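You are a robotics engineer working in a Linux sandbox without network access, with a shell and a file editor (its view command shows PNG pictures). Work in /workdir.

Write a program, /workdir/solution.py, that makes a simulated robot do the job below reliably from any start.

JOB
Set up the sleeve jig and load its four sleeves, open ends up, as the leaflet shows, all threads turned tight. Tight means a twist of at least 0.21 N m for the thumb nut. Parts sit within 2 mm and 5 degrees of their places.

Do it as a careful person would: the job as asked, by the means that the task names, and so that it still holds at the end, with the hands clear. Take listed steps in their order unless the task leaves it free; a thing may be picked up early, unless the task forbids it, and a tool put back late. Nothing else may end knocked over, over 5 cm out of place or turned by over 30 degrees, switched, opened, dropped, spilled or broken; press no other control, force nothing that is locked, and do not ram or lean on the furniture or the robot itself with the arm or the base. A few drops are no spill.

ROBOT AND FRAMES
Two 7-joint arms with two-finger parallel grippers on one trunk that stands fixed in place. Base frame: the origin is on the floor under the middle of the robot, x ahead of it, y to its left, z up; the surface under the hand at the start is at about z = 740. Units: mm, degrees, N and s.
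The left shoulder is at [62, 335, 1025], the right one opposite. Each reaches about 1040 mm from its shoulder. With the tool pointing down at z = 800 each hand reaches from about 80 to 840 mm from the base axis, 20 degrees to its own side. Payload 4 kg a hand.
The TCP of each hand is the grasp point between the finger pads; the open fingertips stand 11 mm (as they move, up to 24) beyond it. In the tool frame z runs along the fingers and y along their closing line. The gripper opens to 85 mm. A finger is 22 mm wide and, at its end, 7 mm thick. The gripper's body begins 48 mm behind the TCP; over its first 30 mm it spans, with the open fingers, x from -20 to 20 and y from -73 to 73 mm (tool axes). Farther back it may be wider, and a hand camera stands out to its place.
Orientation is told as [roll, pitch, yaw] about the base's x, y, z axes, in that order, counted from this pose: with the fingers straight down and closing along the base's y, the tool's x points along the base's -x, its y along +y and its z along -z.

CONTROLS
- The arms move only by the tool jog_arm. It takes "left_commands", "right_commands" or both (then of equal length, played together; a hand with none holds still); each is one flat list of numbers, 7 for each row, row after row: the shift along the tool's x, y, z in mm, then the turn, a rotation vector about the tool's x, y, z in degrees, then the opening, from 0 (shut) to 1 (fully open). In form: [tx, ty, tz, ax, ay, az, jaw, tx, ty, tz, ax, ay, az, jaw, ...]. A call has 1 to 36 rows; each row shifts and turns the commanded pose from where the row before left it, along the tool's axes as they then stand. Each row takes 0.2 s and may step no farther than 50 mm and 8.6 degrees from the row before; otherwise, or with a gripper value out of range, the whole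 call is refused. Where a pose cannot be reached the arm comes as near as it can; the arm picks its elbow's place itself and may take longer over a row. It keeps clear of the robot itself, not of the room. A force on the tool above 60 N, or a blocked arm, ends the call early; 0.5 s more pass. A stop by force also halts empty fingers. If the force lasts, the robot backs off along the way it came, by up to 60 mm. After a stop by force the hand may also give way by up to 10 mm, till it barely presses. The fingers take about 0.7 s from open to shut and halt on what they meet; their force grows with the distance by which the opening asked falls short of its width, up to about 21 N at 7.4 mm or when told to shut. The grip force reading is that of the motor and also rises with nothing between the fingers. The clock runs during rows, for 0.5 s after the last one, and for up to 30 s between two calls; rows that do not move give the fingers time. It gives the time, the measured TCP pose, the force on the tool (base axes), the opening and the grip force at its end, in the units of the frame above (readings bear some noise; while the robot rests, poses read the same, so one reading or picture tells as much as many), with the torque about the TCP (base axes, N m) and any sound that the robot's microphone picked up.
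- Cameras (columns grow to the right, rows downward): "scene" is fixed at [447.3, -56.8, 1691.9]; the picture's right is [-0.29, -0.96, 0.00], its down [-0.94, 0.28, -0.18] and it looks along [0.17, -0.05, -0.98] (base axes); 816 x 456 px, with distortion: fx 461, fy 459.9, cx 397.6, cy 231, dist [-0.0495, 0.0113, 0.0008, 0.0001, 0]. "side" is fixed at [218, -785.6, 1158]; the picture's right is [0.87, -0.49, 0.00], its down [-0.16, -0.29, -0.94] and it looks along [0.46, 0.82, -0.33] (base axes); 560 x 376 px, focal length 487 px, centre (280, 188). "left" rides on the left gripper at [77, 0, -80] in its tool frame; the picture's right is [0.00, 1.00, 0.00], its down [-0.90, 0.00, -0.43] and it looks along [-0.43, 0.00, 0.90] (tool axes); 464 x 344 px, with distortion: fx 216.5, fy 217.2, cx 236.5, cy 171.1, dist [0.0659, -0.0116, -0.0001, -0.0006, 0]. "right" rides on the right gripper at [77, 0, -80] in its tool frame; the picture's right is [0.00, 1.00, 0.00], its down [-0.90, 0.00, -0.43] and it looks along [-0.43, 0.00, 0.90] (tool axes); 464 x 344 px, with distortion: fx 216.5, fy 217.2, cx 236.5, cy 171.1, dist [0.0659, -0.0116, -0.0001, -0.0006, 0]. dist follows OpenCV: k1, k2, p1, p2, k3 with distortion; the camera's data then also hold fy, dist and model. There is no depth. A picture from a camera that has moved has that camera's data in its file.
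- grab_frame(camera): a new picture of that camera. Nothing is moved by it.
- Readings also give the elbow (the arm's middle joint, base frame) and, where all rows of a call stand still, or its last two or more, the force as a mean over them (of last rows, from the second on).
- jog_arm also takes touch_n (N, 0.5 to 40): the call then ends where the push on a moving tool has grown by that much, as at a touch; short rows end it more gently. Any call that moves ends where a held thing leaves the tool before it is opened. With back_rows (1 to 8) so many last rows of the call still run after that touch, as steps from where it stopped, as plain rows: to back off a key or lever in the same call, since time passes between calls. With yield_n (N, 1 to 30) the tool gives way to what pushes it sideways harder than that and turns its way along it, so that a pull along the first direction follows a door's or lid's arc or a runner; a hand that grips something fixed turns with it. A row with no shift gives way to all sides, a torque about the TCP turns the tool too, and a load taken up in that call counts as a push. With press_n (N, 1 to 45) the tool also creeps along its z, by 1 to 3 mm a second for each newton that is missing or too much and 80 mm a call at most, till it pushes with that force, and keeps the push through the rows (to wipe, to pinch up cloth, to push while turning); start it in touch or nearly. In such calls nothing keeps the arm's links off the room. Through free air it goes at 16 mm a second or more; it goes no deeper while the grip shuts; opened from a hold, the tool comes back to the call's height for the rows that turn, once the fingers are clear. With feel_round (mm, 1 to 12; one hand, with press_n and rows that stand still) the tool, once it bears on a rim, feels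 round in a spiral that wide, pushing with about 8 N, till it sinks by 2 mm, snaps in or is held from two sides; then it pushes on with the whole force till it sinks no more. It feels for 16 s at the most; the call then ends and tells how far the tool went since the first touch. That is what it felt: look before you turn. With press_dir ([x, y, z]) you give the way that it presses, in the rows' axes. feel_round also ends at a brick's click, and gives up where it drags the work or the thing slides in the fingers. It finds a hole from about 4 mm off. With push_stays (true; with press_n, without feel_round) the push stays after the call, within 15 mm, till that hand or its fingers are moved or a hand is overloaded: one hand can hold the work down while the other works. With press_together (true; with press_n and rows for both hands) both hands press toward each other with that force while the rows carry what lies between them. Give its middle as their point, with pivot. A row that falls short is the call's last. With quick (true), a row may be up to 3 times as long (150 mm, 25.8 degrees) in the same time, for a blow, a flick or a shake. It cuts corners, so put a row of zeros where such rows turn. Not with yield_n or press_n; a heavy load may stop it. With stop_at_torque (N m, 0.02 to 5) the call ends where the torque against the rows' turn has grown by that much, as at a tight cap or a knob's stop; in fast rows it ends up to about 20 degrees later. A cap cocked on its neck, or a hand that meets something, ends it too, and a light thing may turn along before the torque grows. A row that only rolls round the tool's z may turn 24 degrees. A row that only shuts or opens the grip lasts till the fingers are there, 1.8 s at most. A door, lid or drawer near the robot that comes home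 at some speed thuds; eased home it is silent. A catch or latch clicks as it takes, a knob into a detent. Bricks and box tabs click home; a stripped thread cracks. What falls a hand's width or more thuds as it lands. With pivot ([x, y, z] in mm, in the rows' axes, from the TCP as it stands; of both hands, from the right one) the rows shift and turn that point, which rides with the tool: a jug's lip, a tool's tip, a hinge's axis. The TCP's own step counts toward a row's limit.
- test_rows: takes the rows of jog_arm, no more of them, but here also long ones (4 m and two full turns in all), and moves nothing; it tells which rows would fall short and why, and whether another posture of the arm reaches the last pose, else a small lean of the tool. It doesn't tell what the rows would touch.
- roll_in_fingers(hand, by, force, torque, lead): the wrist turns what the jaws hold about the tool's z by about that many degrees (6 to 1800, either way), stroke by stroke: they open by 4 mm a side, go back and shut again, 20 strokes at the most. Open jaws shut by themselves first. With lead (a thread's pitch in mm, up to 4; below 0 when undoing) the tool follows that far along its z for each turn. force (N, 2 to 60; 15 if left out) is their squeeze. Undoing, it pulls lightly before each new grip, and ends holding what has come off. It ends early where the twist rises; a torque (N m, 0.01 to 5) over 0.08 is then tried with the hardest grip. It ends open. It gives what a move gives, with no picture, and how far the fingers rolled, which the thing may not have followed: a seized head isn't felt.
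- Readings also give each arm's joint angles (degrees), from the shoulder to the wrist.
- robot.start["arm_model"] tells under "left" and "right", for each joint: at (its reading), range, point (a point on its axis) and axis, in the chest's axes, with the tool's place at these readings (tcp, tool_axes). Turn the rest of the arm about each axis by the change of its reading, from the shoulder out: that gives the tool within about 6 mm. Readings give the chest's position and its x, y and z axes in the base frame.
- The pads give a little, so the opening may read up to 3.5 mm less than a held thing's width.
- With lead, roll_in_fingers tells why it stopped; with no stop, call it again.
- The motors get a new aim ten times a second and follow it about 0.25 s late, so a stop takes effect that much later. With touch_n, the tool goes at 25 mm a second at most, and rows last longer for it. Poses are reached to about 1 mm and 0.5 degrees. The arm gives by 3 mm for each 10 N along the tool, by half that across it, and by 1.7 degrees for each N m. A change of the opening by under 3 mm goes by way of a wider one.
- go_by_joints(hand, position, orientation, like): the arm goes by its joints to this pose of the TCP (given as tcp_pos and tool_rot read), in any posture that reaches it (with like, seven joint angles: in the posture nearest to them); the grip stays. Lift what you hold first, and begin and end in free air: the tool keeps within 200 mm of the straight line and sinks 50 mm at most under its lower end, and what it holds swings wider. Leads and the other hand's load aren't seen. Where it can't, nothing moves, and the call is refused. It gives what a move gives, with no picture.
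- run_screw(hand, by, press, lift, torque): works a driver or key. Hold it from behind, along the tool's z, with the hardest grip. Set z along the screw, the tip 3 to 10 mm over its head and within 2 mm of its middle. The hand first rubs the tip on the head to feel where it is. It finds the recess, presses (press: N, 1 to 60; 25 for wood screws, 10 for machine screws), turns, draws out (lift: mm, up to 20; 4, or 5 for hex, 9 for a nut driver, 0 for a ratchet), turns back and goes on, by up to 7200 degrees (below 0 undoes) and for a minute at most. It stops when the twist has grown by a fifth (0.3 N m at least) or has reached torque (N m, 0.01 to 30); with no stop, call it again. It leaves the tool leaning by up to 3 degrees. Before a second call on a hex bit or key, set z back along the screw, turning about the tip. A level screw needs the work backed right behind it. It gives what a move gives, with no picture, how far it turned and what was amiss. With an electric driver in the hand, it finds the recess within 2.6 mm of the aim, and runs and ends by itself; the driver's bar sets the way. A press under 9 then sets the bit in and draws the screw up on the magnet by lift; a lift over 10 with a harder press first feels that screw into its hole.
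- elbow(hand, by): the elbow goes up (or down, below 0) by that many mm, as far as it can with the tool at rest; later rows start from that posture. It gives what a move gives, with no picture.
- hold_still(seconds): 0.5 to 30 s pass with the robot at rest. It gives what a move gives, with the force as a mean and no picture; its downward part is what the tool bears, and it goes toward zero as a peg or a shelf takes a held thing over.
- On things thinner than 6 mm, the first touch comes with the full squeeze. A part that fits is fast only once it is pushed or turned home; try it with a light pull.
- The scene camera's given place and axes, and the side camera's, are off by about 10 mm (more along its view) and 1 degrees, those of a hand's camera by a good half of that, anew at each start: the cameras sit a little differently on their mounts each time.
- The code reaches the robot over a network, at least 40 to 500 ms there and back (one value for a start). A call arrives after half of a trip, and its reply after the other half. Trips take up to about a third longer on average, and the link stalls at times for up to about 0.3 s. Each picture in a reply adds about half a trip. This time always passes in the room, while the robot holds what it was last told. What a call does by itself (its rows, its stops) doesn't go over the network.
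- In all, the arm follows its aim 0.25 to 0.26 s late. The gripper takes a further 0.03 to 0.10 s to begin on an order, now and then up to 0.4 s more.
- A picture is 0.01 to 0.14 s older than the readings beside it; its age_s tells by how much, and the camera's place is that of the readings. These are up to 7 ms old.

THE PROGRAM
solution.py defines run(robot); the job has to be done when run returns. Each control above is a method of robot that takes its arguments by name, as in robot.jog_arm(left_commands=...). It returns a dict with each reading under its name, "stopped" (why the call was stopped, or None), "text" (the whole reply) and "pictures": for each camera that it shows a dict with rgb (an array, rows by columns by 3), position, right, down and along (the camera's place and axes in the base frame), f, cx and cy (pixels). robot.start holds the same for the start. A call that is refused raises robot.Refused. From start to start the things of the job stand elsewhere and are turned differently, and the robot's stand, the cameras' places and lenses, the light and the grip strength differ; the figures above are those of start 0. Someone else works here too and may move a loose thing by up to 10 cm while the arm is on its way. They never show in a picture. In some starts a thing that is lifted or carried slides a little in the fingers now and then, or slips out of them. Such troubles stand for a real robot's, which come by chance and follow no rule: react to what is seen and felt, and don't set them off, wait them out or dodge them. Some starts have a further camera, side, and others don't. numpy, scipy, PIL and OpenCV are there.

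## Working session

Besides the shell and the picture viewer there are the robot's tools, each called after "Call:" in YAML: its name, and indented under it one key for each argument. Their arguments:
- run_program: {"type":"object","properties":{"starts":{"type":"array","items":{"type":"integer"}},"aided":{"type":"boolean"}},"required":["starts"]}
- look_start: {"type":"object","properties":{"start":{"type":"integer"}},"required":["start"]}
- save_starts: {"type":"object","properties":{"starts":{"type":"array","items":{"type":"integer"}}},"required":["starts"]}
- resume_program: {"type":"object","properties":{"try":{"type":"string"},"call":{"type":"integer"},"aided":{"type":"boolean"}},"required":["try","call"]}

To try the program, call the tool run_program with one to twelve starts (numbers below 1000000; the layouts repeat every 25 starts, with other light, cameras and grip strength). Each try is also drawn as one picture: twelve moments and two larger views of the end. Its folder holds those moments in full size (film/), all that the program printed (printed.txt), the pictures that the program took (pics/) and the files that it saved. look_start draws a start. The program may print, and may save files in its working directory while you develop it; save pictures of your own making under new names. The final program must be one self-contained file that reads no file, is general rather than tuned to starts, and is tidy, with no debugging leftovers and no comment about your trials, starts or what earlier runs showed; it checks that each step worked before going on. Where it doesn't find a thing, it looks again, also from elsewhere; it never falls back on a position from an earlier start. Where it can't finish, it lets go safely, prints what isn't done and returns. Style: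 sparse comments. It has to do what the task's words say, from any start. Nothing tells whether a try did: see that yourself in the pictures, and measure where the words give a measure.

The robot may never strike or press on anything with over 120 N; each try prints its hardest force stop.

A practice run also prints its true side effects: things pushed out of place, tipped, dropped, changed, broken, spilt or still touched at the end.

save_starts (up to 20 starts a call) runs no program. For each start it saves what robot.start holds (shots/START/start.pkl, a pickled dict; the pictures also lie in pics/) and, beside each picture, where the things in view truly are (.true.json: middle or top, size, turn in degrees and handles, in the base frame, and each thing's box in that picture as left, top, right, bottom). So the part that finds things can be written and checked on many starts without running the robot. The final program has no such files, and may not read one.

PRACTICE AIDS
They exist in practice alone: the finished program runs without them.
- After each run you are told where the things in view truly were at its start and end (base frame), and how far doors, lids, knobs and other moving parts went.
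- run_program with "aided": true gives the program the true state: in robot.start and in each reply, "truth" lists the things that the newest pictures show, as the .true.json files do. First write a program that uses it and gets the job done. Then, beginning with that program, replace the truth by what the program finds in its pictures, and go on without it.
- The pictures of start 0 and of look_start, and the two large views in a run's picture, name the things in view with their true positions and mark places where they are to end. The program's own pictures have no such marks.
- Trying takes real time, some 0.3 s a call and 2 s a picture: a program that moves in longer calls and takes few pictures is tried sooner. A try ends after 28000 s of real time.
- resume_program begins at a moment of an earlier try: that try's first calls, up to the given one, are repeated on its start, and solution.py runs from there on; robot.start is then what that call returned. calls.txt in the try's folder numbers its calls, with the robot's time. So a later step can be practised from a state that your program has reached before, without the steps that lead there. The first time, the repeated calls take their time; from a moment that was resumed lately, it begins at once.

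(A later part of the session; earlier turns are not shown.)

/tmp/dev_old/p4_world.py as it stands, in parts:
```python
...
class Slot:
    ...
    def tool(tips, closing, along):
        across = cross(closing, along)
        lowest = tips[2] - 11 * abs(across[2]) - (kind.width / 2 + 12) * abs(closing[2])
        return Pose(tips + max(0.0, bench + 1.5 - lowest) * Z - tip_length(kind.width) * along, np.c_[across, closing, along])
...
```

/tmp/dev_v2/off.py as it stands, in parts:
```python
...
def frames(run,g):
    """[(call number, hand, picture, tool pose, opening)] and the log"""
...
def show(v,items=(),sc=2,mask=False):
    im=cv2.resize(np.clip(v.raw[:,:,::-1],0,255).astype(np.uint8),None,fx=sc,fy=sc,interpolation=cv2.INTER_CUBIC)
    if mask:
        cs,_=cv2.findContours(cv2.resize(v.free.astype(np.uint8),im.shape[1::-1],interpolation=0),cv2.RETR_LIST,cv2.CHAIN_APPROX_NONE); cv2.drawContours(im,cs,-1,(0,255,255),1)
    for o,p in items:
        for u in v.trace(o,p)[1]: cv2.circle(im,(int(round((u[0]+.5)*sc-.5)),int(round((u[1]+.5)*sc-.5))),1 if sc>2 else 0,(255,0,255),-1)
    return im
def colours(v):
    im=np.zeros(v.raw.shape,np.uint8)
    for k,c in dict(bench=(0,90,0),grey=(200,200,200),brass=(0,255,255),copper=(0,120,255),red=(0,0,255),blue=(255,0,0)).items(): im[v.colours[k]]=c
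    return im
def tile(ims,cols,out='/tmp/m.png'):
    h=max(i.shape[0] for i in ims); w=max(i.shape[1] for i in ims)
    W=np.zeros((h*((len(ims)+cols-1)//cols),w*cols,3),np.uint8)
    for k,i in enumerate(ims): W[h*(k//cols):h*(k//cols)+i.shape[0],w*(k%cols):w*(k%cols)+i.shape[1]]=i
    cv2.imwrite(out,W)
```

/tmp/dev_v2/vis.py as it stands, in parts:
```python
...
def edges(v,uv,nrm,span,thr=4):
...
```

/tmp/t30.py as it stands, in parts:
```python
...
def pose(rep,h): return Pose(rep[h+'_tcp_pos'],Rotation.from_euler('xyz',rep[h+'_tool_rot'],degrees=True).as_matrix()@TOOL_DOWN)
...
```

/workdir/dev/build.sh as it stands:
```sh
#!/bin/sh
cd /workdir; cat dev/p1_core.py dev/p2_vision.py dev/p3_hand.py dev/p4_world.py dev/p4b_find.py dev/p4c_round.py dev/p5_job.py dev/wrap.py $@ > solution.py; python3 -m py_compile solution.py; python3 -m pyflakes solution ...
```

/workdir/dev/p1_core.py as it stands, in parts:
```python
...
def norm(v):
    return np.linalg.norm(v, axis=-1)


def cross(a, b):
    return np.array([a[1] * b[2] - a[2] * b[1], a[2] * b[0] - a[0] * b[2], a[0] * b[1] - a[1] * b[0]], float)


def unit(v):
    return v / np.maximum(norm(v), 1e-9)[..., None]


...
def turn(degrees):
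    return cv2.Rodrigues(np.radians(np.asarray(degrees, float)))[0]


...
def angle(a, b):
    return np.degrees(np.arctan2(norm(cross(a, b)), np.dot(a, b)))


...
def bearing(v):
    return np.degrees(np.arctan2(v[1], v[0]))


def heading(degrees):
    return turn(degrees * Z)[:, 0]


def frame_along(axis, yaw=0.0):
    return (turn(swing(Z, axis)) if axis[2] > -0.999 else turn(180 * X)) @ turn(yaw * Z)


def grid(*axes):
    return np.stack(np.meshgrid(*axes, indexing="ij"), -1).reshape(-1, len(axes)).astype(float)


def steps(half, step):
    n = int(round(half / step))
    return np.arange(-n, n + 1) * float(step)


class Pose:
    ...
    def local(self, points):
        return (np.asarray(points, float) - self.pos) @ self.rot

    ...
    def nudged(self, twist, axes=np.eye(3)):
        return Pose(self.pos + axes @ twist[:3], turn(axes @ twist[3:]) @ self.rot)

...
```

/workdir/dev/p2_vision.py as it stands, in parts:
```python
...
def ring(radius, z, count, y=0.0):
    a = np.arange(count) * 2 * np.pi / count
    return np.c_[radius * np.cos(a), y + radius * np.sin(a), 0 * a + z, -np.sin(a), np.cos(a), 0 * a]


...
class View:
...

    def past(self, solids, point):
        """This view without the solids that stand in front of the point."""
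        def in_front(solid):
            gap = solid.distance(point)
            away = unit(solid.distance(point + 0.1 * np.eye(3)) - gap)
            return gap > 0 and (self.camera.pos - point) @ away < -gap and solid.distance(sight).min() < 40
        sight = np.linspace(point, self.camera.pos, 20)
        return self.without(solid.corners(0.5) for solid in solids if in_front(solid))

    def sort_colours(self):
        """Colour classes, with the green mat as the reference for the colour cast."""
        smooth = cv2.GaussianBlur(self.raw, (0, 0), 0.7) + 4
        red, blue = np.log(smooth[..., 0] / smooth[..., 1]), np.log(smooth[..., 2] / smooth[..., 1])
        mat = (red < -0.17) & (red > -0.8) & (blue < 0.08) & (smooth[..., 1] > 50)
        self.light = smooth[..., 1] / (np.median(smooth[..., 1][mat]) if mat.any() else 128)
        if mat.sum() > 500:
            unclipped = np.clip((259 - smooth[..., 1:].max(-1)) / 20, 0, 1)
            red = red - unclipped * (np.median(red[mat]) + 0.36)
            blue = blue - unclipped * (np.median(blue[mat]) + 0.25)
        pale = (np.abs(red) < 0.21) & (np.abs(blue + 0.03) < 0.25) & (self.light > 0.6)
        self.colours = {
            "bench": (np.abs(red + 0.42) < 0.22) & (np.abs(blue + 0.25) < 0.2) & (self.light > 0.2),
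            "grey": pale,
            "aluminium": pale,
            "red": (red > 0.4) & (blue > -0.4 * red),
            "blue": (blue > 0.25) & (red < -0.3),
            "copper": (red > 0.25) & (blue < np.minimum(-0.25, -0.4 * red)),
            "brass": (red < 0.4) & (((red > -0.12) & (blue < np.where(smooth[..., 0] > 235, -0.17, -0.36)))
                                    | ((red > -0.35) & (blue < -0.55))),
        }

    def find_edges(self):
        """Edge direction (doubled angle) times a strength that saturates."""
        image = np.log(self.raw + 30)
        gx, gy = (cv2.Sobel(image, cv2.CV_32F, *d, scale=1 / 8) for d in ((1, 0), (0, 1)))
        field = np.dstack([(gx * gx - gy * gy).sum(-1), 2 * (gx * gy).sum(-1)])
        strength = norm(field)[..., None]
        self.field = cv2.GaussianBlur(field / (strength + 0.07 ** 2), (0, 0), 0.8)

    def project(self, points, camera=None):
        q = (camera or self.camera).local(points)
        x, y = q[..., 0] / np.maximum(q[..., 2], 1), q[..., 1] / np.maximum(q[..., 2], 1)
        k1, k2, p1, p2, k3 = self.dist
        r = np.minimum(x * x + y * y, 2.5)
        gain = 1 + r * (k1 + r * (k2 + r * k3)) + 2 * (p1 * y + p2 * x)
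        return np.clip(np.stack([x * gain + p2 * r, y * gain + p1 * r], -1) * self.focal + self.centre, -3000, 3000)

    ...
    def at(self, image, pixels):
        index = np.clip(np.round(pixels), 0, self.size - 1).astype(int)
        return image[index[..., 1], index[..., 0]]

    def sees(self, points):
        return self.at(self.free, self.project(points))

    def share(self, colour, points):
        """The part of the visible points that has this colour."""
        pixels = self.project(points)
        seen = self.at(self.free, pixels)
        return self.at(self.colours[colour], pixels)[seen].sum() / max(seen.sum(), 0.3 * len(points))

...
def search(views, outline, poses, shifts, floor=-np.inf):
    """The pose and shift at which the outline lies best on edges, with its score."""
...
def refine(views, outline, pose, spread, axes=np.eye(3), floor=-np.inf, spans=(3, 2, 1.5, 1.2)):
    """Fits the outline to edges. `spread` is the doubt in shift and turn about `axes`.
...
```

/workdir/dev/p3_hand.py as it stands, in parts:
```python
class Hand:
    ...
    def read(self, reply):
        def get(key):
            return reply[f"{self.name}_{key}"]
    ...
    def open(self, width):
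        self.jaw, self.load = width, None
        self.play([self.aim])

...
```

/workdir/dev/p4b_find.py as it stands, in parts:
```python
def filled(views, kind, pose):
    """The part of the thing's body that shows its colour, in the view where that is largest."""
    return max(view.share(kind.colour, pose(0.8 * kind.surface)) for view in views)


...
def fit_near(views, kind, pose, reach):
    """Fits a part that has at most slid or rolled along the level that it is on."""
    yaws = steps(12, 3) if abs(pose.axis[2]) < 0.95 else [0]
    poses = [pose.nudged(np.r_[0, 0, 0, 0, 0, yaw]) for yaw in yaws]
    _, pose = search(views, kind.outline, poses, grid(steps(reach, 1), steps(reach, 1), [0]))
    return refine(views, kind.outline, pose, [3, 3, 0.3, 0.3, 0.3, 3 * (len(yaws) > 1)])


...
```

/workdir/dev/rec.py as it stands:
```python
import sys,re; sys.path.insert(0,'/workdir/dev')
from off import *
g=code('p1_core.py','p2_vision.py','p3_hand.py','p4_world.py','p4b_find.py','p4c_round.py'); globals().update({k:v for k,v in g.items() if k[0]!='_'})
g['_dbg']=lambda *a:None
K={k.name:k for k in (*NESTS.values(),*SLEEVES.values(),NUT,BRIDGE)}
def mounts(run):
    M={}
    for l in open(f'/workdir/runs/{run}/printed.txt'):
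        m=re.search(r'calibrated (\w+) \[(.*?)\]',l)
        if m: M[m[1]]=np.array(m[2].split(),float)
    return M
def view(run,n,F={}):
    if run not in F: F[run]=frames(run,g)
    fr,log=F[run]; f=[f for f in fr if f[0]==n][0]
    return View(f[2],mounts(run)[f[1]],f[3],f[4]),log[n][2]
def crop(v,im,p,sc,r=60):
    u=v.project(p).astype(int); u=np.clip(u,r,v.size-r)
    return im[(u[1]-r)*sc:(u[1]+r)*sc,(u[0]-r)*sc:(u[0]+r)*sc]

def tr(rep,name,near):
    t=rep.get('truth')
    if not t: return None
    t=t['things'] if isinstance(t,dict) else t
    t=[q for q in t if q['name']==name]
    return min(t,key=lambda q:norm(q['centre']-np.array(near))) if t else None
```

```bash
cd /workdir; awk '($1>=464 && $1<=473) || ($1>=515 && $1<=523) || ($1>=567 && $1<=583)|| ($1>=603)' runs/012_start41/calls.log | cut -c1-250; sed -n '216p;242p;268,273p;286p' runs/012_start41/printed.txt
```

```text
464 l grab_frame 
465 1155.9 l jog_  [555.2 -41.8 830.0] [14.8 0.0 -123.3] F [0.3 -0.1 0.4] Tz -0.01 o 13.5 j7 -82.8 
466 l grab_frame 
467 1157.4 l jog_  [562.7 -45.0 798.7] [14.8 -0.1 -123.3] F [-0.7 -0.6 0.0] Tz -0.03 o 13.5 j7 -82.1 
468 1160.0 l jog_ {'touch_n': 5} [570.4 -50.3 767.7] [15.2 0.0 -123.8] F [0.6 -0.1 -0.4] Tz -0.02 o 13.5 j7 -81.1 
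469 1161.0 l jog_  [568.9 -49.6 767.8] [14.9 0.0 -123.4] F [-0.6 -0.1 0.4] Tz 0.02 o 13.5 j7 -81.4 
470 1162.2 l jog_  [569.3 -49.8 770.1] [15.1 0.0 -123.4] F [-0.2 1.3 2.6] Tz -0.01 o 0.0 j7 -81.5 
471 1163.5 l jog_  [569.2 -49.7 768.1] [15.1 0.0 -123.4] F [0.0 0.4 -0.1] Tz 0.0 o 8.0 j7 -81.4 
472 1165.5 l jog_  [564.3 -45.6 817.2] [15.1 0.0 -123.4] F [0.6 -0.5 0.3] Tz 0.01 o 8.0 j7 -82.2 
473 1171.3 l jog_  [330.5 428.7 1000.5] [-0.2 -0.1 90.0] F [0.6 -0.5 0.6] Tz 0.0 o 8.0 j7 110.1 
515 l grab_frame 
516 1284.0 l jog_  [556.4 -41.4 830.6] [15.1 0.1 -121.8] F [-0.2 0.5 0.9] Tz 0.03 o 14.2 j7 -97.5 
517 l grab_frame 
518 1285.5 l jog_  [563.0 -47.4 798.0] [15.0 0.1 -122.3] F [0.5 0.0 1.1] Tz 0.01 o 14.2 j7 -97.0 
519 1288.1 l jog_ {'touch_n': 5} [570.2 -49.5 767.0] [14.9 0.1 -122.7] F [1.5 -0.1 -0.9] Tz -0.01 o 14.2 j7 -96.1 
520 1289.3 l jog_  [570.9 -49.9 770.1] [15.1 0.1 -122.7] F [0.1 -0.5 4.3] Tz -0.02 o 0.2 j7 -96.1 
521 1291.2 l jog_  [570.8 -49.8 770.2] [14.9 0.1 -122.7] F [0.7 0.4 -0.3] Tz 0.0 o 8.0 j7 -96.1 
522 1293.2 l jog_  [565.1 -45.7 817.2] [14.9 0.1 -122.7] F [0.3 0.1 -0.6] Tz 0.0 o 8.0 j7 -95.7 
523 1299.1 l jog_  [330.0 428.6 999.8] [0.2 0.0 90.0] F [0.2 -0.6 -0.2] Tz -0.02 o 8.0 j7 107.3 
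567 l grab_frame 
568 1425.7 l jog_  [553.8 -93.0 823.5] [-0.1 30.1 -116.5] F [0.2 0.0 -0.1] Tz 0.03 o 19.2 j7 -119.2 
569 l grab_frame 
570 1427.2 l jog_  [560.1 -77.1 794.1] [-0.1 29.9 -116.8] F [0.5 -0.1 0.7] Tz -0.01 o 19.2 j7 -121.2 
571 1429.8 l jog_ {'touch_n': 5} [568.4 -62.3 767.0] [-0.2 29.9 -116.9] F [0.4 0.4 0.1] Tz -0.05 o 19.2 j7 -121.9 
572 1430.8 l jog_  [568.1 -63.3 767.1] [-0.2 29.9 -116.9] F [1.1 -0.1 -0.1] Tz -0.02 o 19.2 j7 -121.9 
573 1432.0 l jog_  [567.4 -63.2 767.2] [0.4 29.9 -116.6] F [-0.1 -0.2 -0.6] Tz 0.01 o 7.1 j7 -122.6 
574 1434.2 l jog_  [567.4 -62.7 806.6] [0.4 29.9 -116.6] F [-0.7 0.3 -0.7] Tz 0.0 o 7.1 j7 -120.8 
575 l grab_frame 
576 1438.4 l jog_  [477.6 -18.3 789.7] [-0.1 29.5 -160.0] F [0.2 0.1 0.3] Tz 0.01 o 7.1 j7 -118.1 
577 1441.2 l jog_ {'touch_n': 2.5} [476.8 -18.7 767.0] [0.0 29.8 -160.2] F [-0.1 -0.2 0.8] Tz 0.01 o 7.1 j7 -121.2 {'stopped': 'stopped in row 11 (left hand): the force on the tool changed by as much as was asked; the commanded pose now l'}
578 1442.2 l jog_  [476.7 -18.7 766.9] [0.0 29.8 -160.2] F [0.4 -0.1 -0.7] Tz -0.02 o 16.0 j7 -121.2 
579 1444.2 l jog_  [463.4 -22.4 819.1] [0.0 29.8 -160.2] F [0.0 0.1 0.4] Tz -0.04 o 16.0 j7 -116.2 
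580 1449.0 l jog_  [418.0 -38.5 813.1] [0.0 42.3 -160.0] F [-0.3 0.5 -0.1] Tz -0.02 o 26.0 j7 -136.5 
581 l grab_frame 
582 1450.2 l jog_  [418.2 -38.5 813.4] [0.0 42.3 -160.0] F [0.5 -0.1 -0.5] Tz 0.03 o 26.0 j7 -136.4 
583 1452.2 l jog_  [400.9 -45.2 861.1] [0.0 42.3 -160.0] F [0.5 -0.2 0.0] Tz 0.01 o 26.0 j7 -131.3 
603 l grab_frame 
604 1517.4 l jog_  [496.4 -32.3 831.5] [14.9 0.0 19.4] F [-0.3 0.5 1.0] Tz 0.04 o 14.0 j7 106.2 
605 l grab_frame 
606 1519.0 l jog_  [493.9 -26.6 798.4] [14.9 0.0 19.4] F [-0.1 0.2 0.2] Tz -0.01 o 14.0 j7 105.2 
607 1521.6 l jog_ {'touch_n': 5} [491.2 -17.5 766.9] [14.9 0.0 19.4] F [-0.1 0.4 -0.1] Tz -0.01 o 14.0 j7 104.4 
608 1522.6 l jog_  [492.2 -18.5 770.6] [14.7 -0.1 19.4] F [0.1 -0.3 5.6] Tz 0.02 o 0.0 j7 104.4 
609 1524.0 l jog_  [492.2 -18.7 771.1] [14.8 0.0 19.4] F [0.3 -1.5 1.4] Tz -0.01 o 7.9 j7 104.5 
610 1526.0 l jog_  [493.3 -25.3 817.7] [14.8 0.0 19.4] F [-0.2 0.0 0.6] Tz 0.04 o 7.9 j7 105.6 
611 1530.1 l jog_  [328.9 429.7 999.7] [-0.2 -0.1 90.0] F [0.1 -0.3 -0.6] Tz -0.01 o 7.9 j7 110.6 
[464 1150] grip plan left [569.9 -50.1 767.7] -123.3 [ -8.2 -12.5   0. ] (8.0, 14) 433.66 slant 90.0
[515 1277] grip plan left [570.4 -50.8 767.7] -121.58 [ -7.9 -12.8   0. ] (8.0, 14) 517.89 slant 90.0
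[567 1416] grip plan left [567.9 -62.7 767. ] -116.48 [ 26.9 -13.4   0. ] (8.0, 19) 554.96 slant 60.0
[569 1426] examined copper sleeve [574.1 -50.8 744.1] [-0.5 -0.9  0. ] 0.86 0.26 truth-est [ 1.9 -0.2 -0.1] tilt 90 yaw -27.0
[575 1434] kept 0.47 slid 0.49 [ 0.3 -0.3 -0.1]
[575 1434] set aside 90 [490.2 -13.4 740.2] -160.09 [ 10.2 -28.1   0. ]
[579 1444] ----- copper sleeve 74 mm right of the middle
[579 1444] grip plan left [459.5 -24.6 765.9] -160.0 [ 14.4 -39.5   0. ] (8.0, 26) 88.78 slant 48.0
[603 1512] grip plan left [491.1 -16.2 767.7] 19.47 [14.1  5.  -0. ] (8.0, 14) 383.47 slant 90.0
```

```bash
cd /workdir; cat > /tmp/t42.py <<'E'
exec(open('/workdir/dev/rec.py').read())
ims=[]
for run,n,p in [('012_start41',n,p) for n,p in ((466,(577,-49,744)),(494,(577,-49,744)),(543,(577,-50,744)),(569,(576,-51,744)),(581,(491,-14,744)),(605,(491,-14,744)))]:
    v,rep=view(run,n); p=np.array(p,float)
    ims.append(crop(v,show(v,[],3),p,3,55)); ims.append(crop(v,cv2.resize(colours(v),None,fx=3,fy=3,interpolation=0),p,3,55))
    u=v.project(p).astype(int); print(n,[tuple(v.raw[u[1],u[0]+d].astype(int).tolist()) for d in range(-8,9)])
tile(ims,4)
E
python3 /tmp/t42.py
```

```text
466 [(75, 97, 77), (76, 91, 71), (74, 75, 54), (76, 57, 33), (97, 60, 30), (117, 70, 36), (116, 66, 31), (106, 57, 24), (97, 53, 23), (86, 51, 24), (76, 57, 34), (74, 73, 53), (71, 85, 66), (69, 90, 70), (69, 93, 73), (71, 96, 76), (73, 100, 78)]
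494 [(90, 116, 93), (89, 114, 91), (89, 113, 90), (91, 111, 89), (95, 107, 84), (93, 89, 64), (94, 69, 40), (140, 100, 61), (214, 169, 123), (242, 197, 149), (206, 156, 110), (147, 97, 56), (103, 63, 30), (83, 62, 37), (81, 81, 60), (81, 95, 75), (81, 101, 81)]
543 [(85, 110, 87), (84, 108, 86), (84, 107, 85), (86, 105, 84), (90, 100, 79), (90, 85, 61), (92, 67, 38), (137, 97, 60), (207, 163, 119), (234, 189, 143), (197, 149, 105), (140, 91, 53), (97, 59, 28), (77, 58, 33), (75, 75, 55), (75, 88, 69), (75, 94, 74)]
569 [(102, 123, 99), (105, 116, 92), (109, 99, 73), (113, 79, 49), (145, 95, 62), (196, 146, 117), (233, 190, 166), (199, 161, 138), (131, 94, 69), (88, 58, 33), (86, 72, 48), (96, 101, 78), (95, 112, 89), (91, 114, 91), (89, 114, 91), (91, 116, 93), (94, 119, 96)]
581 [(112, 140, 114), (114, 137, 110), (118, 131, 103), (136, 136, 105), (187, 175, 141), (230, 213, 174), (240, 217, 177), (238, 206, 167), (196, 154, 116), (136, 91, 54), (102, 67, 35), (100, 86, 58), (104, 110, 85), (102, 120, 96), (100, 125, 101), (100, 127, 103), (102, 131, 106)]
605 [(59, 81, 63), (56, 76, 60), (53, 71, 55), (51, 66, 51), (51, 63, 47), (53, 56, 40), (57, 46, 29), (65, 40, 20), (83, 50, 26), (130, 97, 69), (193, 164, 131), (223, 194, 156), (219, 184, 144), (204, 167, 131), (157, 128, 97), (115, 105, 77), (96, 104, 79)]
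```

View /tmp/m.png

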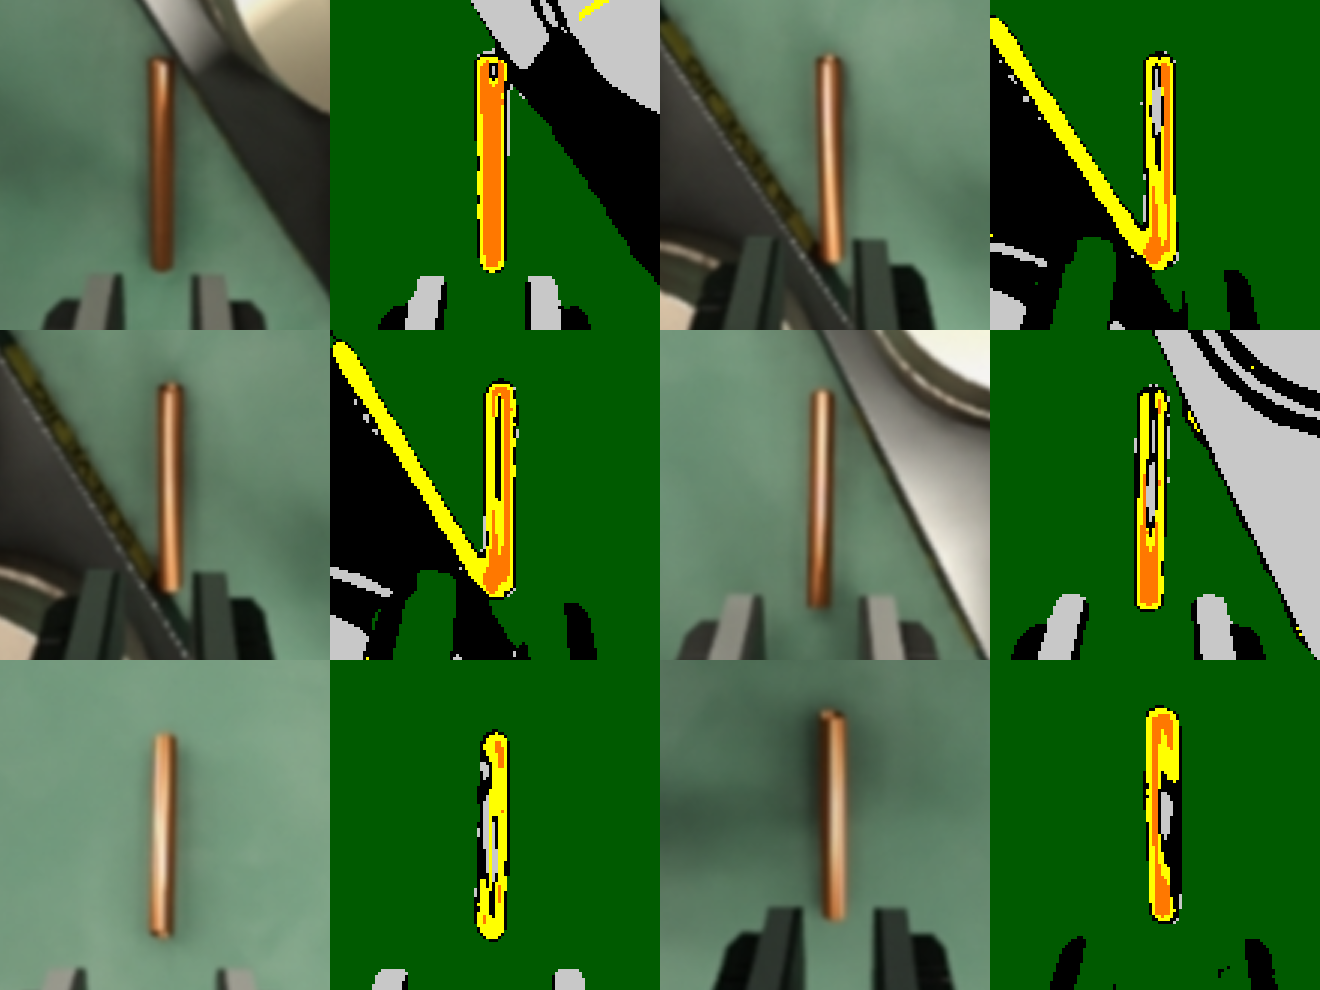

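```bash
cd /workdir; cat > /tmp/t43.py <<'E'
exec(open('/workdir/dev/rec.py').read())
ims=[]
for run,n,name in [('012_start58',238,'aluminium sleeve'),('012_start58',262,'copper sleeve'),('012_start58',411,'copper sleeve'),('012_start58',416,'copper sleeve'),('012_start58',310,'aluminium sleeve'),('012_start58',392,'aluminium sleeve')]:
    v,rep=view(run,n); q=tr(rep,name,v.tool.pos); print(n,v.tool.local(q['centre']),q['tilt'],q['foot_top_z'])
    p=v.tool([0,0,30]); nom=v.tool@Pose([0,0,39.3],turn(180*X))
    ims.append(crop(v,show(v,[(K[name].outline,nom)] if n not in(310,392) else [],5,True),p,5,52))
tile(ims,3)
E
python3 /tmp/t43.py
```

```text
238 [ 0.35  0.06 38.1 ] 0 [834.0, 900.0]
262 [ 0.76  0.37 39.2 ] 0 [835.0, 900.0]
411 [ 0.82 -0.18 38.6 ] 0 [834.0, 899.0]
416 [ 0.97  0.42 38.19] 9 [847.0, 912.0]
310 [-9.02  0.86 40.05] 1 [835.0, 900.0]
392 [ 9.32 -0.08 37.77] 180 [833.0, 898.0]
```

View /tmp/m.png

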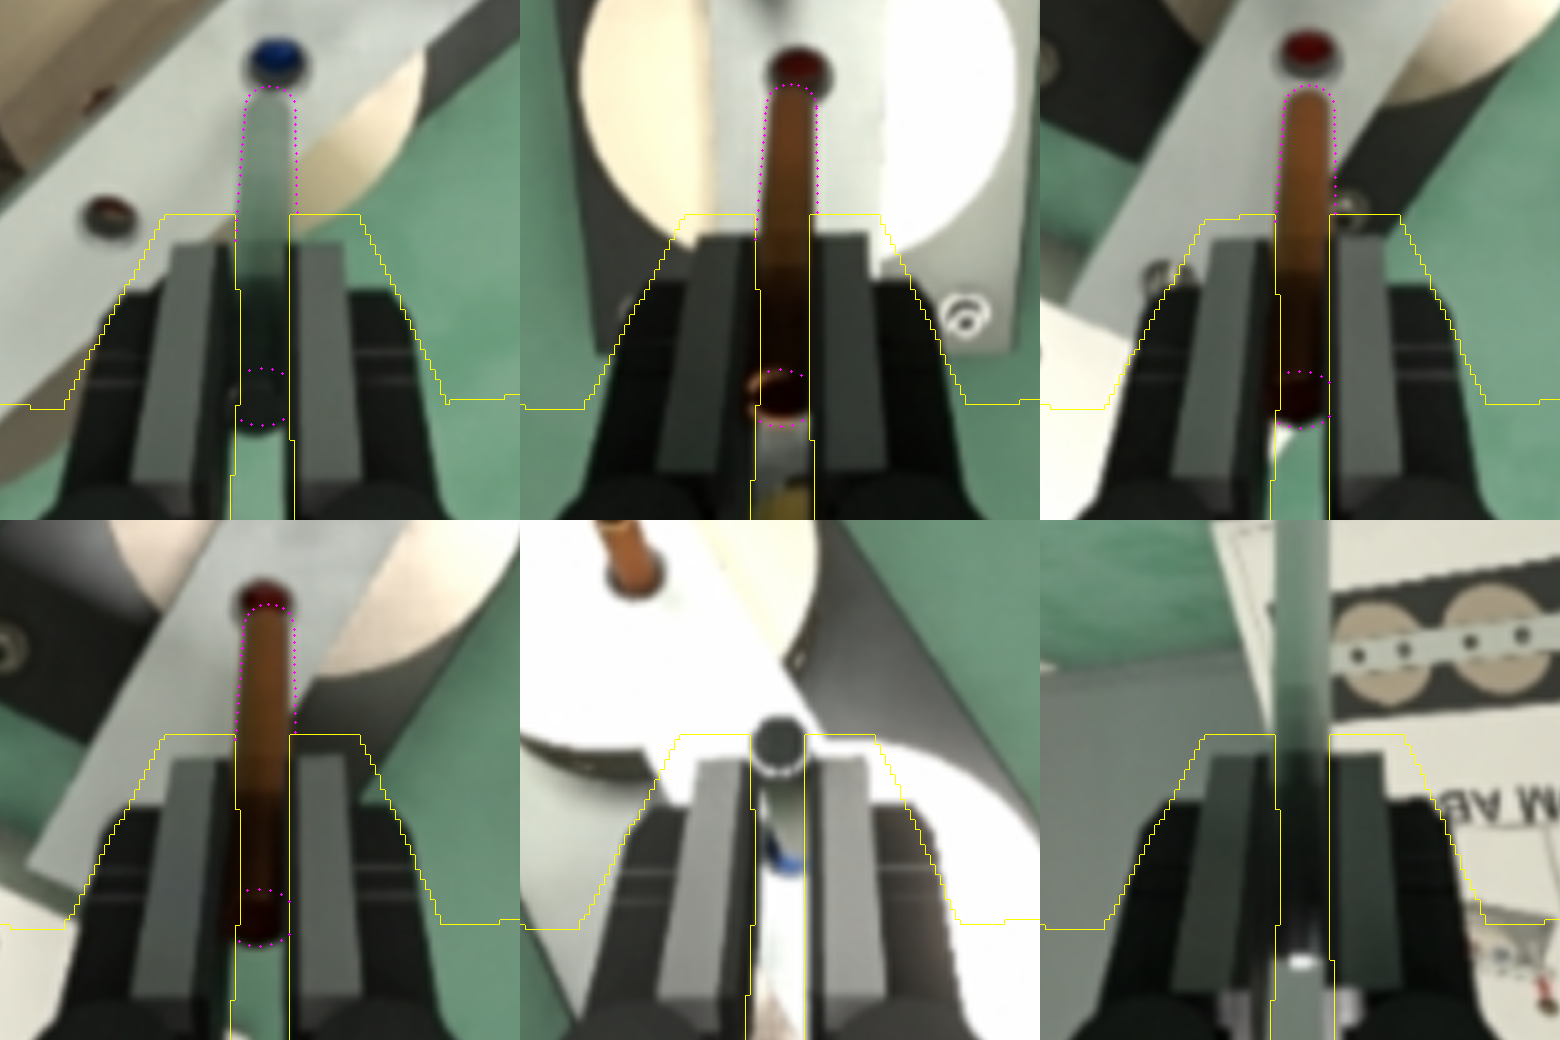

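```bash
cd /workdir; cat > /tmp/t44.py <<'E'
exec(open('/workdir/dev/rec.py').read())
def measure(v,kind,pose):
    top=kind.height/2
    mid=pose(np.vstack([ring(s*kind.bore,top,8)[:,:3] for s in (0.2,0.5)]))
    e=pose.local(v.camera.pos); b=bearing(e)
    wall=pose([4*heading(b+a)+z*Z for a in (-30,0,30) for z in (top-5,top-9,top-13)])
    i,w=[np.median(v.at(v.raw,v.project(p)),0)+8 for p in (mid,wall)]
    return np.log(w[0]/i[0]),np.log(i[0]/i[1])-np.log(w[0]/w[1]),np.log(i[0]/i[1]),unit(e-top*Z)[2],norm(e-top*Z),v.sees(mid).all()
print('lying')
for run,name,L in (('012_start58','aluminium sleeve',((298,1),(301,0),(333,0),(335,1),(366,1),(368,0))),('012_start41','copper sleeve',((461,1),(464,0),(489,0),(492,1),(512,1),(515,0),(538,0),(541,1),(564,1),(567,0),(600,0),(603,1)))):
  for n,op in L:
    v,rep=view(run,n); q=tr(rep,name,(550,-80,744)); 
    if not q: continue
    ax=heading(q['yaw']-90); ax*=np.sign(ax@(v.camera.pos-q['centre']))
    p=Pose(q['centre'],frame_along(ax)); p2,s=refine([v],K[name].outline,p,[1.5,1.5,0,0,0,2])
    print(n,op,np.round(measure(v,K[name],p),2),np.round(measure(v,K[name],p2),2),round(s,2))
print('standing')
import collections
R=collections.defaultdict(list)
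for run in ('012_start58','012_start41','010_start5','008_start0','008_start1'):
  fr,log=frames(run,g)
  for f in fr:
    if f[3] is None or f[0]<30: continue
    t=log[f[0]][2].get('truth')
    if not t: continue
    t=t['things'] if isinstance(t,dict) else t
    v=None
    for q in t:
      if 'sleeve' in q['name'] and q['tilt'] in(0,1,179,180) and q['centre'][2]<816:
        c=np.array(q['centre']); d=np.array(f[2]['position'])-c-32*Z
        if norm(d)<200 and unit(d)[2]>.55:
          v=v or view(run,f[0])[0]; k=K[q['name']]
          p,s=refine([v],k.outline,Pose(c+.4*Z),[.5,.5,.5,.3,.3,0],floor=c[2]+8)
          m=measure(v,k,p)
          if m[5] and m[3]<0.96: R[q['name'],q['tilt']>90].append(round(m[0],2))
          elif m[5]: R[q['name'],q['tilt']>90,'steep'].append(round(m[0],2))
for k in R: print(k,len(R[k]),np.percentile(R[k],[0,5,25,50,75,100]))
E
python3 /tmp/t44.py
```

```text
lying
298 1 [  0.36  -0.08  -0.15   0.89 171.5    1.  ] [  0.3   -0.04  -0.11   0.89 171.31   1.  ] 0.92
301 0 [  0.9   -0.27  -0.35   0.8  213.91   1.  ] [  0.53  -0.22  -0.36   0.8  211.88   1.  ] 0.84
333 0 [  0.71  -0.23  -0.29   0.75 209.95   1.  ] [  0.68  -0.28  -0.37   0.75 209.89   1.  ] 0.34
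335 1 [  0.62  -0.    -0.11   0.8  136.08   1.  ] [  0.55   0.01  -0.11   0.8  135.42   1.  ] 0.72
366 1 [  0.68  -0.06  -0.1    0.9  135.63   1.  ] [  0.68  -0.05  -0.11   0.9  134.84   1.  ] 0.53
368 0 [  1.03  -0.33  -0.39   0.76 212.51   1.  ] [  1.04  -0.33  -0.39   0.76 212.41   1.  ] 0.34
461 1 [  0.71   0.43   0.91   0.86 178.54   1.  ] [  0.81   0.46   0.94   0.86 177.25   1.  ] 0.48
464 0 [  0.58  -0.1    0.18   0.67 269.15   1.  ] [  0.62  -0.34   0.09   0.67 267.76   1.  ] 0.74
489 0 [  0.6   -0.07   0.2    0.67 268.38   1.  ] [  0.57  -0.33   0.08   0.67 266.78   1.  ] 0.76
492 1 [  0.8    0.19   0.69   0.86 178.02   1.  ] [  0.87   0.42   0.88   0.86 177.36   1.  ] 0.49
512 1 [  0.76   0.22   0.72   0.86 178.02   1.  ] [  0.91   0.5    0.93   0.86 177.4    1.  ] 0.53
515 0 [  0.6   -0.07   0.23   0.66 269.26   1.  ] [  0.56  -0.2    0.19   0.66 267.59   1.  ] 0.78
538 0 [  0.62  -0.09   0.2    0.66 269.17   1.  ] [  0.38  -0.03   0.26   0.66 268.     1.  ] 0.79
541 1 [  1.22   0.22   0.61   0.77 144.29   1.  ] [  1.14  -0.28   0.13   0.76 144.61   1.  ] 0.39
564 1 [  1.26   0.24   0.58   0.77 178.98   1.  ] [  1.29  -0.17   0.13   0.77 179.22   1.  ] 0.33
567 0 [  0.2   -0.2    0.15   0.79 269.74   1.  ] [ -0.04   0.08   0.38   0.79 269.01   1.  ] 0.82
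600 0 [  0.44  -0.47  -0.17   0.78 217.75   1.  ] [  0.48  -0.34  -0.02   0.78 215.96   1.  ] 0.8
603 1 [  1.07   0.28   0.79   0.86 143.65   1.  ] [  1.     0.44   0.93   0.86 142.82   1.  ] 0.45
standing
('aluminium sleeve', False) 44 [0.17 0.22 0.45 0.62 0.8  1.46]
('copper sleeve', False) 47 [0.12 0.29 0.58 0.69 0.92 1.54]
('aluminium sleeve', True) 1 [-0.19 -0.19 -0.19 -0.19 -0.19 -0.19]
('aluminium sleeve', True, 'steep') 2 [-0.77 -0.76 -0.73 -0.69 -0.65 -0.61]
('copper sleeve', False, 'steep') 7 [0.25 0.26 0.31 0.41 0.46 0.53]
('aluminium sleeve', False, 'steep') 5 [0.12 0.17 0.37 0.37 0.4  0.75]
```

```bash
cd /workdir; python3 - <<'E'
import re
s=open('dev/p2_vision.py').read()
s=s.replace('''        pale = (np.abs(red) < 0.21) & (np.abs(blue + 0.03) < 0.25) & (self.light > 0.6)
''','''        self.redness = red
        pale = (np.abs(red) < 0.21) & (np.abs(blue + 0.03) < 0.25) & (self.light > 0.6)
        copper = (red > 0.17) & (blue < np.minimum(-0.33, -0.4 * red)) & (blue > -0.4 - 1.8 * red)
        sheen = (red > -0.12) & (blue < -0.1) & (cv2.dilate(copper.astype(np.uint8), np.ones((13, 13), np.uint8)) > 0)
''')
s=s.replace('''            "copper": (red > 0.25) & (blue < np.minimum(-0.25, -0.4 * red)),
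''','''            "copper": copper | (sheen & (blue < -0.4 * red)),
''')
s=s.replace('''    def past(self, solids, point):''','''    def against_mat(self):
        """This view reduced to how far its colours are from the mat's, so that highlights make no edges."""
        view = copy.copy(self)
        view.raw = np.dstack([60 + 200 * np.clip(self.redness + 0.36, 0, 0.4)] * 3).astype(np.float32)
        view.find_edges()
        return view

    def past(self, solids, point):''')
s=s.replace("max(seen.sum(), 0.3 * len(points))","max(seen.sum(), 0.3 * len(points), 1)")
open('dev/p2_vision.py','w').write(s)
E
cat > /tmp/t45.py <<'E'
exec(open('/workdir/dev/rec.py').read())
ims=[]
for run,name,L in (('012_start58','aluminium sleeve',(304,337,370,382)),('012_start41','copper sleeve',(466,494,517,543,569,581,605))):
  for n in L:
    v,rep=view(run,n); q=tr(rep,name,(550,-80,744)); k=K[name]
    ax=heading(q['yaw']-90); p=Pose(q['centre'],frame_along(ax))
    out=[]
    for w in (v,v.against_mat()):
        p2,s=fit_near([w],k,p+np.array([2,-3,0]),9); d=p2.pos-p.pos
        out+=[np.round([d@ax,d@cross(Z,ax),angle(p2.axis,ax),s,filled([v],k,p2)],2)]
    print(n,*out)
    ims.append(crop(v,show(v.against_mat(),[(k.outline,p2)],3),p.pos,3,50)); ims.append(crop(v,cv2.resize(colours(v),None,fx=3,fy=3,interpolation=0),p.pos,3,50))
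tile(ims,6)
E
python3 /tmp/t45.py
```

```text
304 [-0.82  0.89  0.12  0.86  0.97] [-3.07  0.99  2.68  0.3   0.86]
337 [-0.23  2.01  0.62  0.9   0.56] [-0.32 -1.19  1.36  0.36  0.84]
370 [ 0.44 -2.52  0.49  0.77  0.57] [0.82 0.4  1.76 0.41 0.85]
382 [0.72 1.6  1.34 0.41 0.65] [ 0.9  -1.17  0.23  0.48  0.75]
466 [ 1.17 -1.89  0.57  0.66  1.  ] [ 0.88 -1.58  0.72  0.83  1.  ]
494 [ 0.85 -3.96  0.34  0.49  0.76] [-0.56 -1.2   0.56  0.51  1.  ]
517 [-0.22 -1.44  0.44  0.55  0.99] [-0.17 -1.41  0.4   0.74  1.  ]
543 [ 1.98 -4.54  0.28  0.49  0.75] [ 0.03 -1.98  0.14  0.6   1.  ]
569 [ 0.69 -1.63  0.05  0.83  1.  ] [ 0.8  -1.69  0.08  0.87  1.  ]
581 [ 2.37 -0.18  1.12  0.44  0.91] [ 2.   -1.4   0.19  0.8   1.  ]
605 [ 1.12 -0.86  1.52  0.51  1.  ] [ 1.34 -1.29  0.73  0.42  1.  ]
```

View /tmp/m.png

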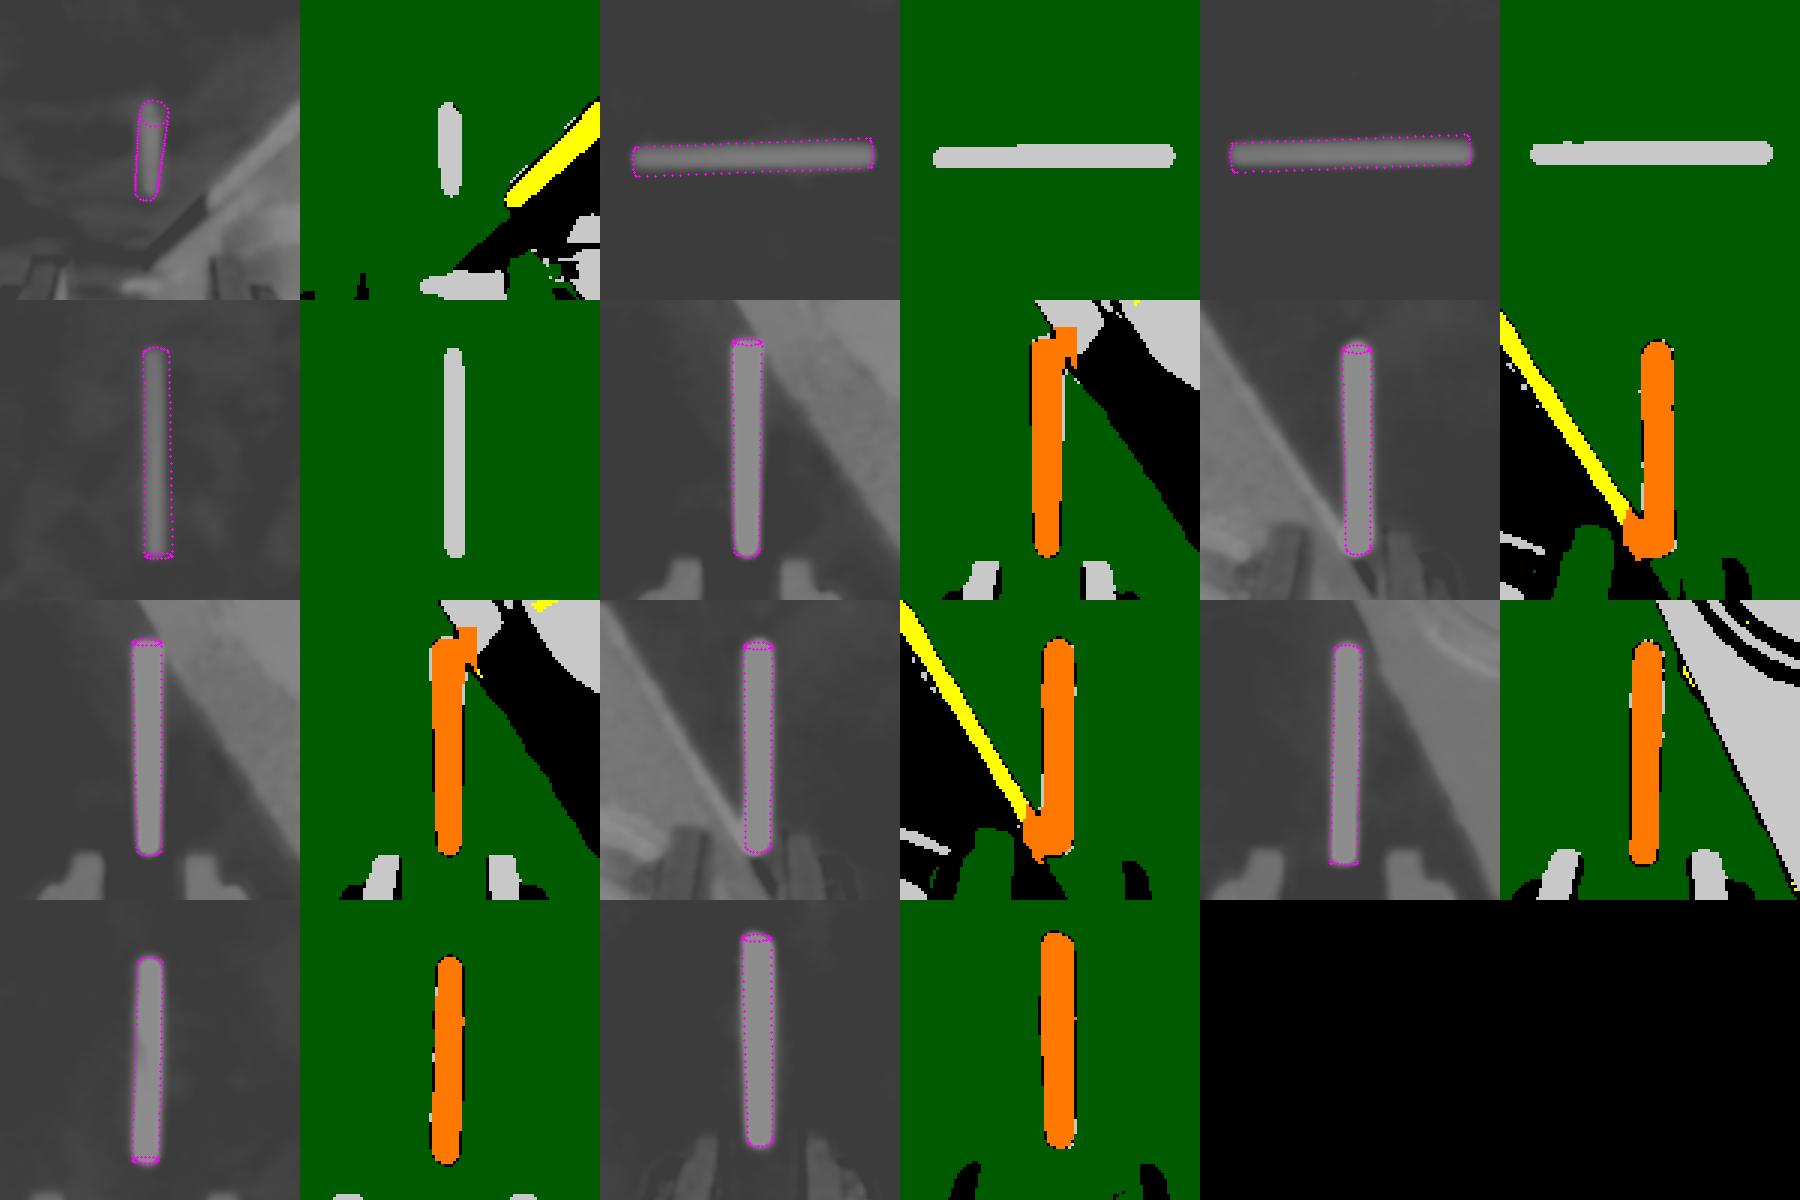

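```bash
cd /workdir; cat > /tmp/t45.py <<'E'
exec(open('/workdir/dev/rec.py').read())
for run,name,L in (('012_start58','aluminium sleeve',(304,337,370,382)),('012_start41','copper sleeve',(466,494,517,543,569,581,605))):
  for n in L:
    v,rep=view(run,n); q=tr(rep,name,(550,-80,744)); k=K[name]
    ax=heading(q['yaw']-90); p=Pose(q['centre'],frame_along(ax))
    out=[]
    poses=[(p+np.array([2,-3,0])).nudged(np.r_[0,0,0,0,0,y]) for y in steps(12,3)]
    _,p1=search([v],k.outline,poses,grid(steps(9,1),steps(9,1),[0]))
    for p2,s in [(p1,0)]+[refine([v],k.outline,p1,[3,3,.3,.3,.3,3],spans=sp) for sp in ((1.5,1.2),(1.0,1.0))]:
        d=p2.pos-p.pos
        out+=[np.round([d@ax,d@cross(Z,ax),angle(p2.axis,ax),s,filled([v],k,p2)],2)]
    print(n,*out)
E
python3 /tmp/t45.py
```

```text
304 [-0.73  1.21  0.    0.    0.9 ] [-0.59  0.9   0.08  0.82  0.97] [-0.49  0.91  0.09  0.8   0.97]
337 [0.   2.   0.   0.   0.58] [-0.2   2.02  0.61  0.92  0.56] [-0.16  2.03  0.59  0.9   0.56]
370 [ 0.48 -1.94  0.    0.    0.65] [ 0.39 -2.49  0.45  0.74  0.57] [ 0.33 -2.45  0.4   0.65  0.58]
382 [0.77 0.64 0.   0.   0.76] [0.59 1.11 0.09 0.38 0.69] [0.54 0.65 0.89 0.45 0.76]
466 [ 1.09 -1.68  0.    0.    1.  ] [ 1.03 -1.86  0.61  0.69  1.  ] [ 0.96 -1.87  0.42  0.72  1.  ]
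494 [ 1.06 -1.7   0.    0.    1.  ] [ 1.33 -1.49  0.3   0.6   1.  ] [ 1.4  -1.47  0.26  0.66  1.  ]
517 [-0.32 -1.38  0.    0.    1.  ] [-0.32 -1.22  0.48  0.52  1.  ] [-0.37 -1.24  0.55  0.47  1.  ]
543 [ 2.4  -2.06  0.    0.    1.  ] [ 1.76 -2.05  0.48  0.62  1.  ] [ 1.88 -2.07  0.4   0.6   1.  ]
569 [ 0.91 -1.78  0.    0.    1.  ] [ 0.79 -1.68  0.03  0.87  1.  ] [ 0.77 -1.72  0.05  0.83  1.  ]
581 [ 2.84 -0.98  0.    0.    1.  ] [ 2.84 -1.31  0.15  0.47  1.  ] [ 2.98 -1.36  0.17  0.46  1.  ]
605 [ 1.57 -1.6   0.    0.    1.  ] [ 0.97 -1.44  0.23  0.47  1.  ] [ 1.12 -1.41  0.2   0.43  1.  ]
```

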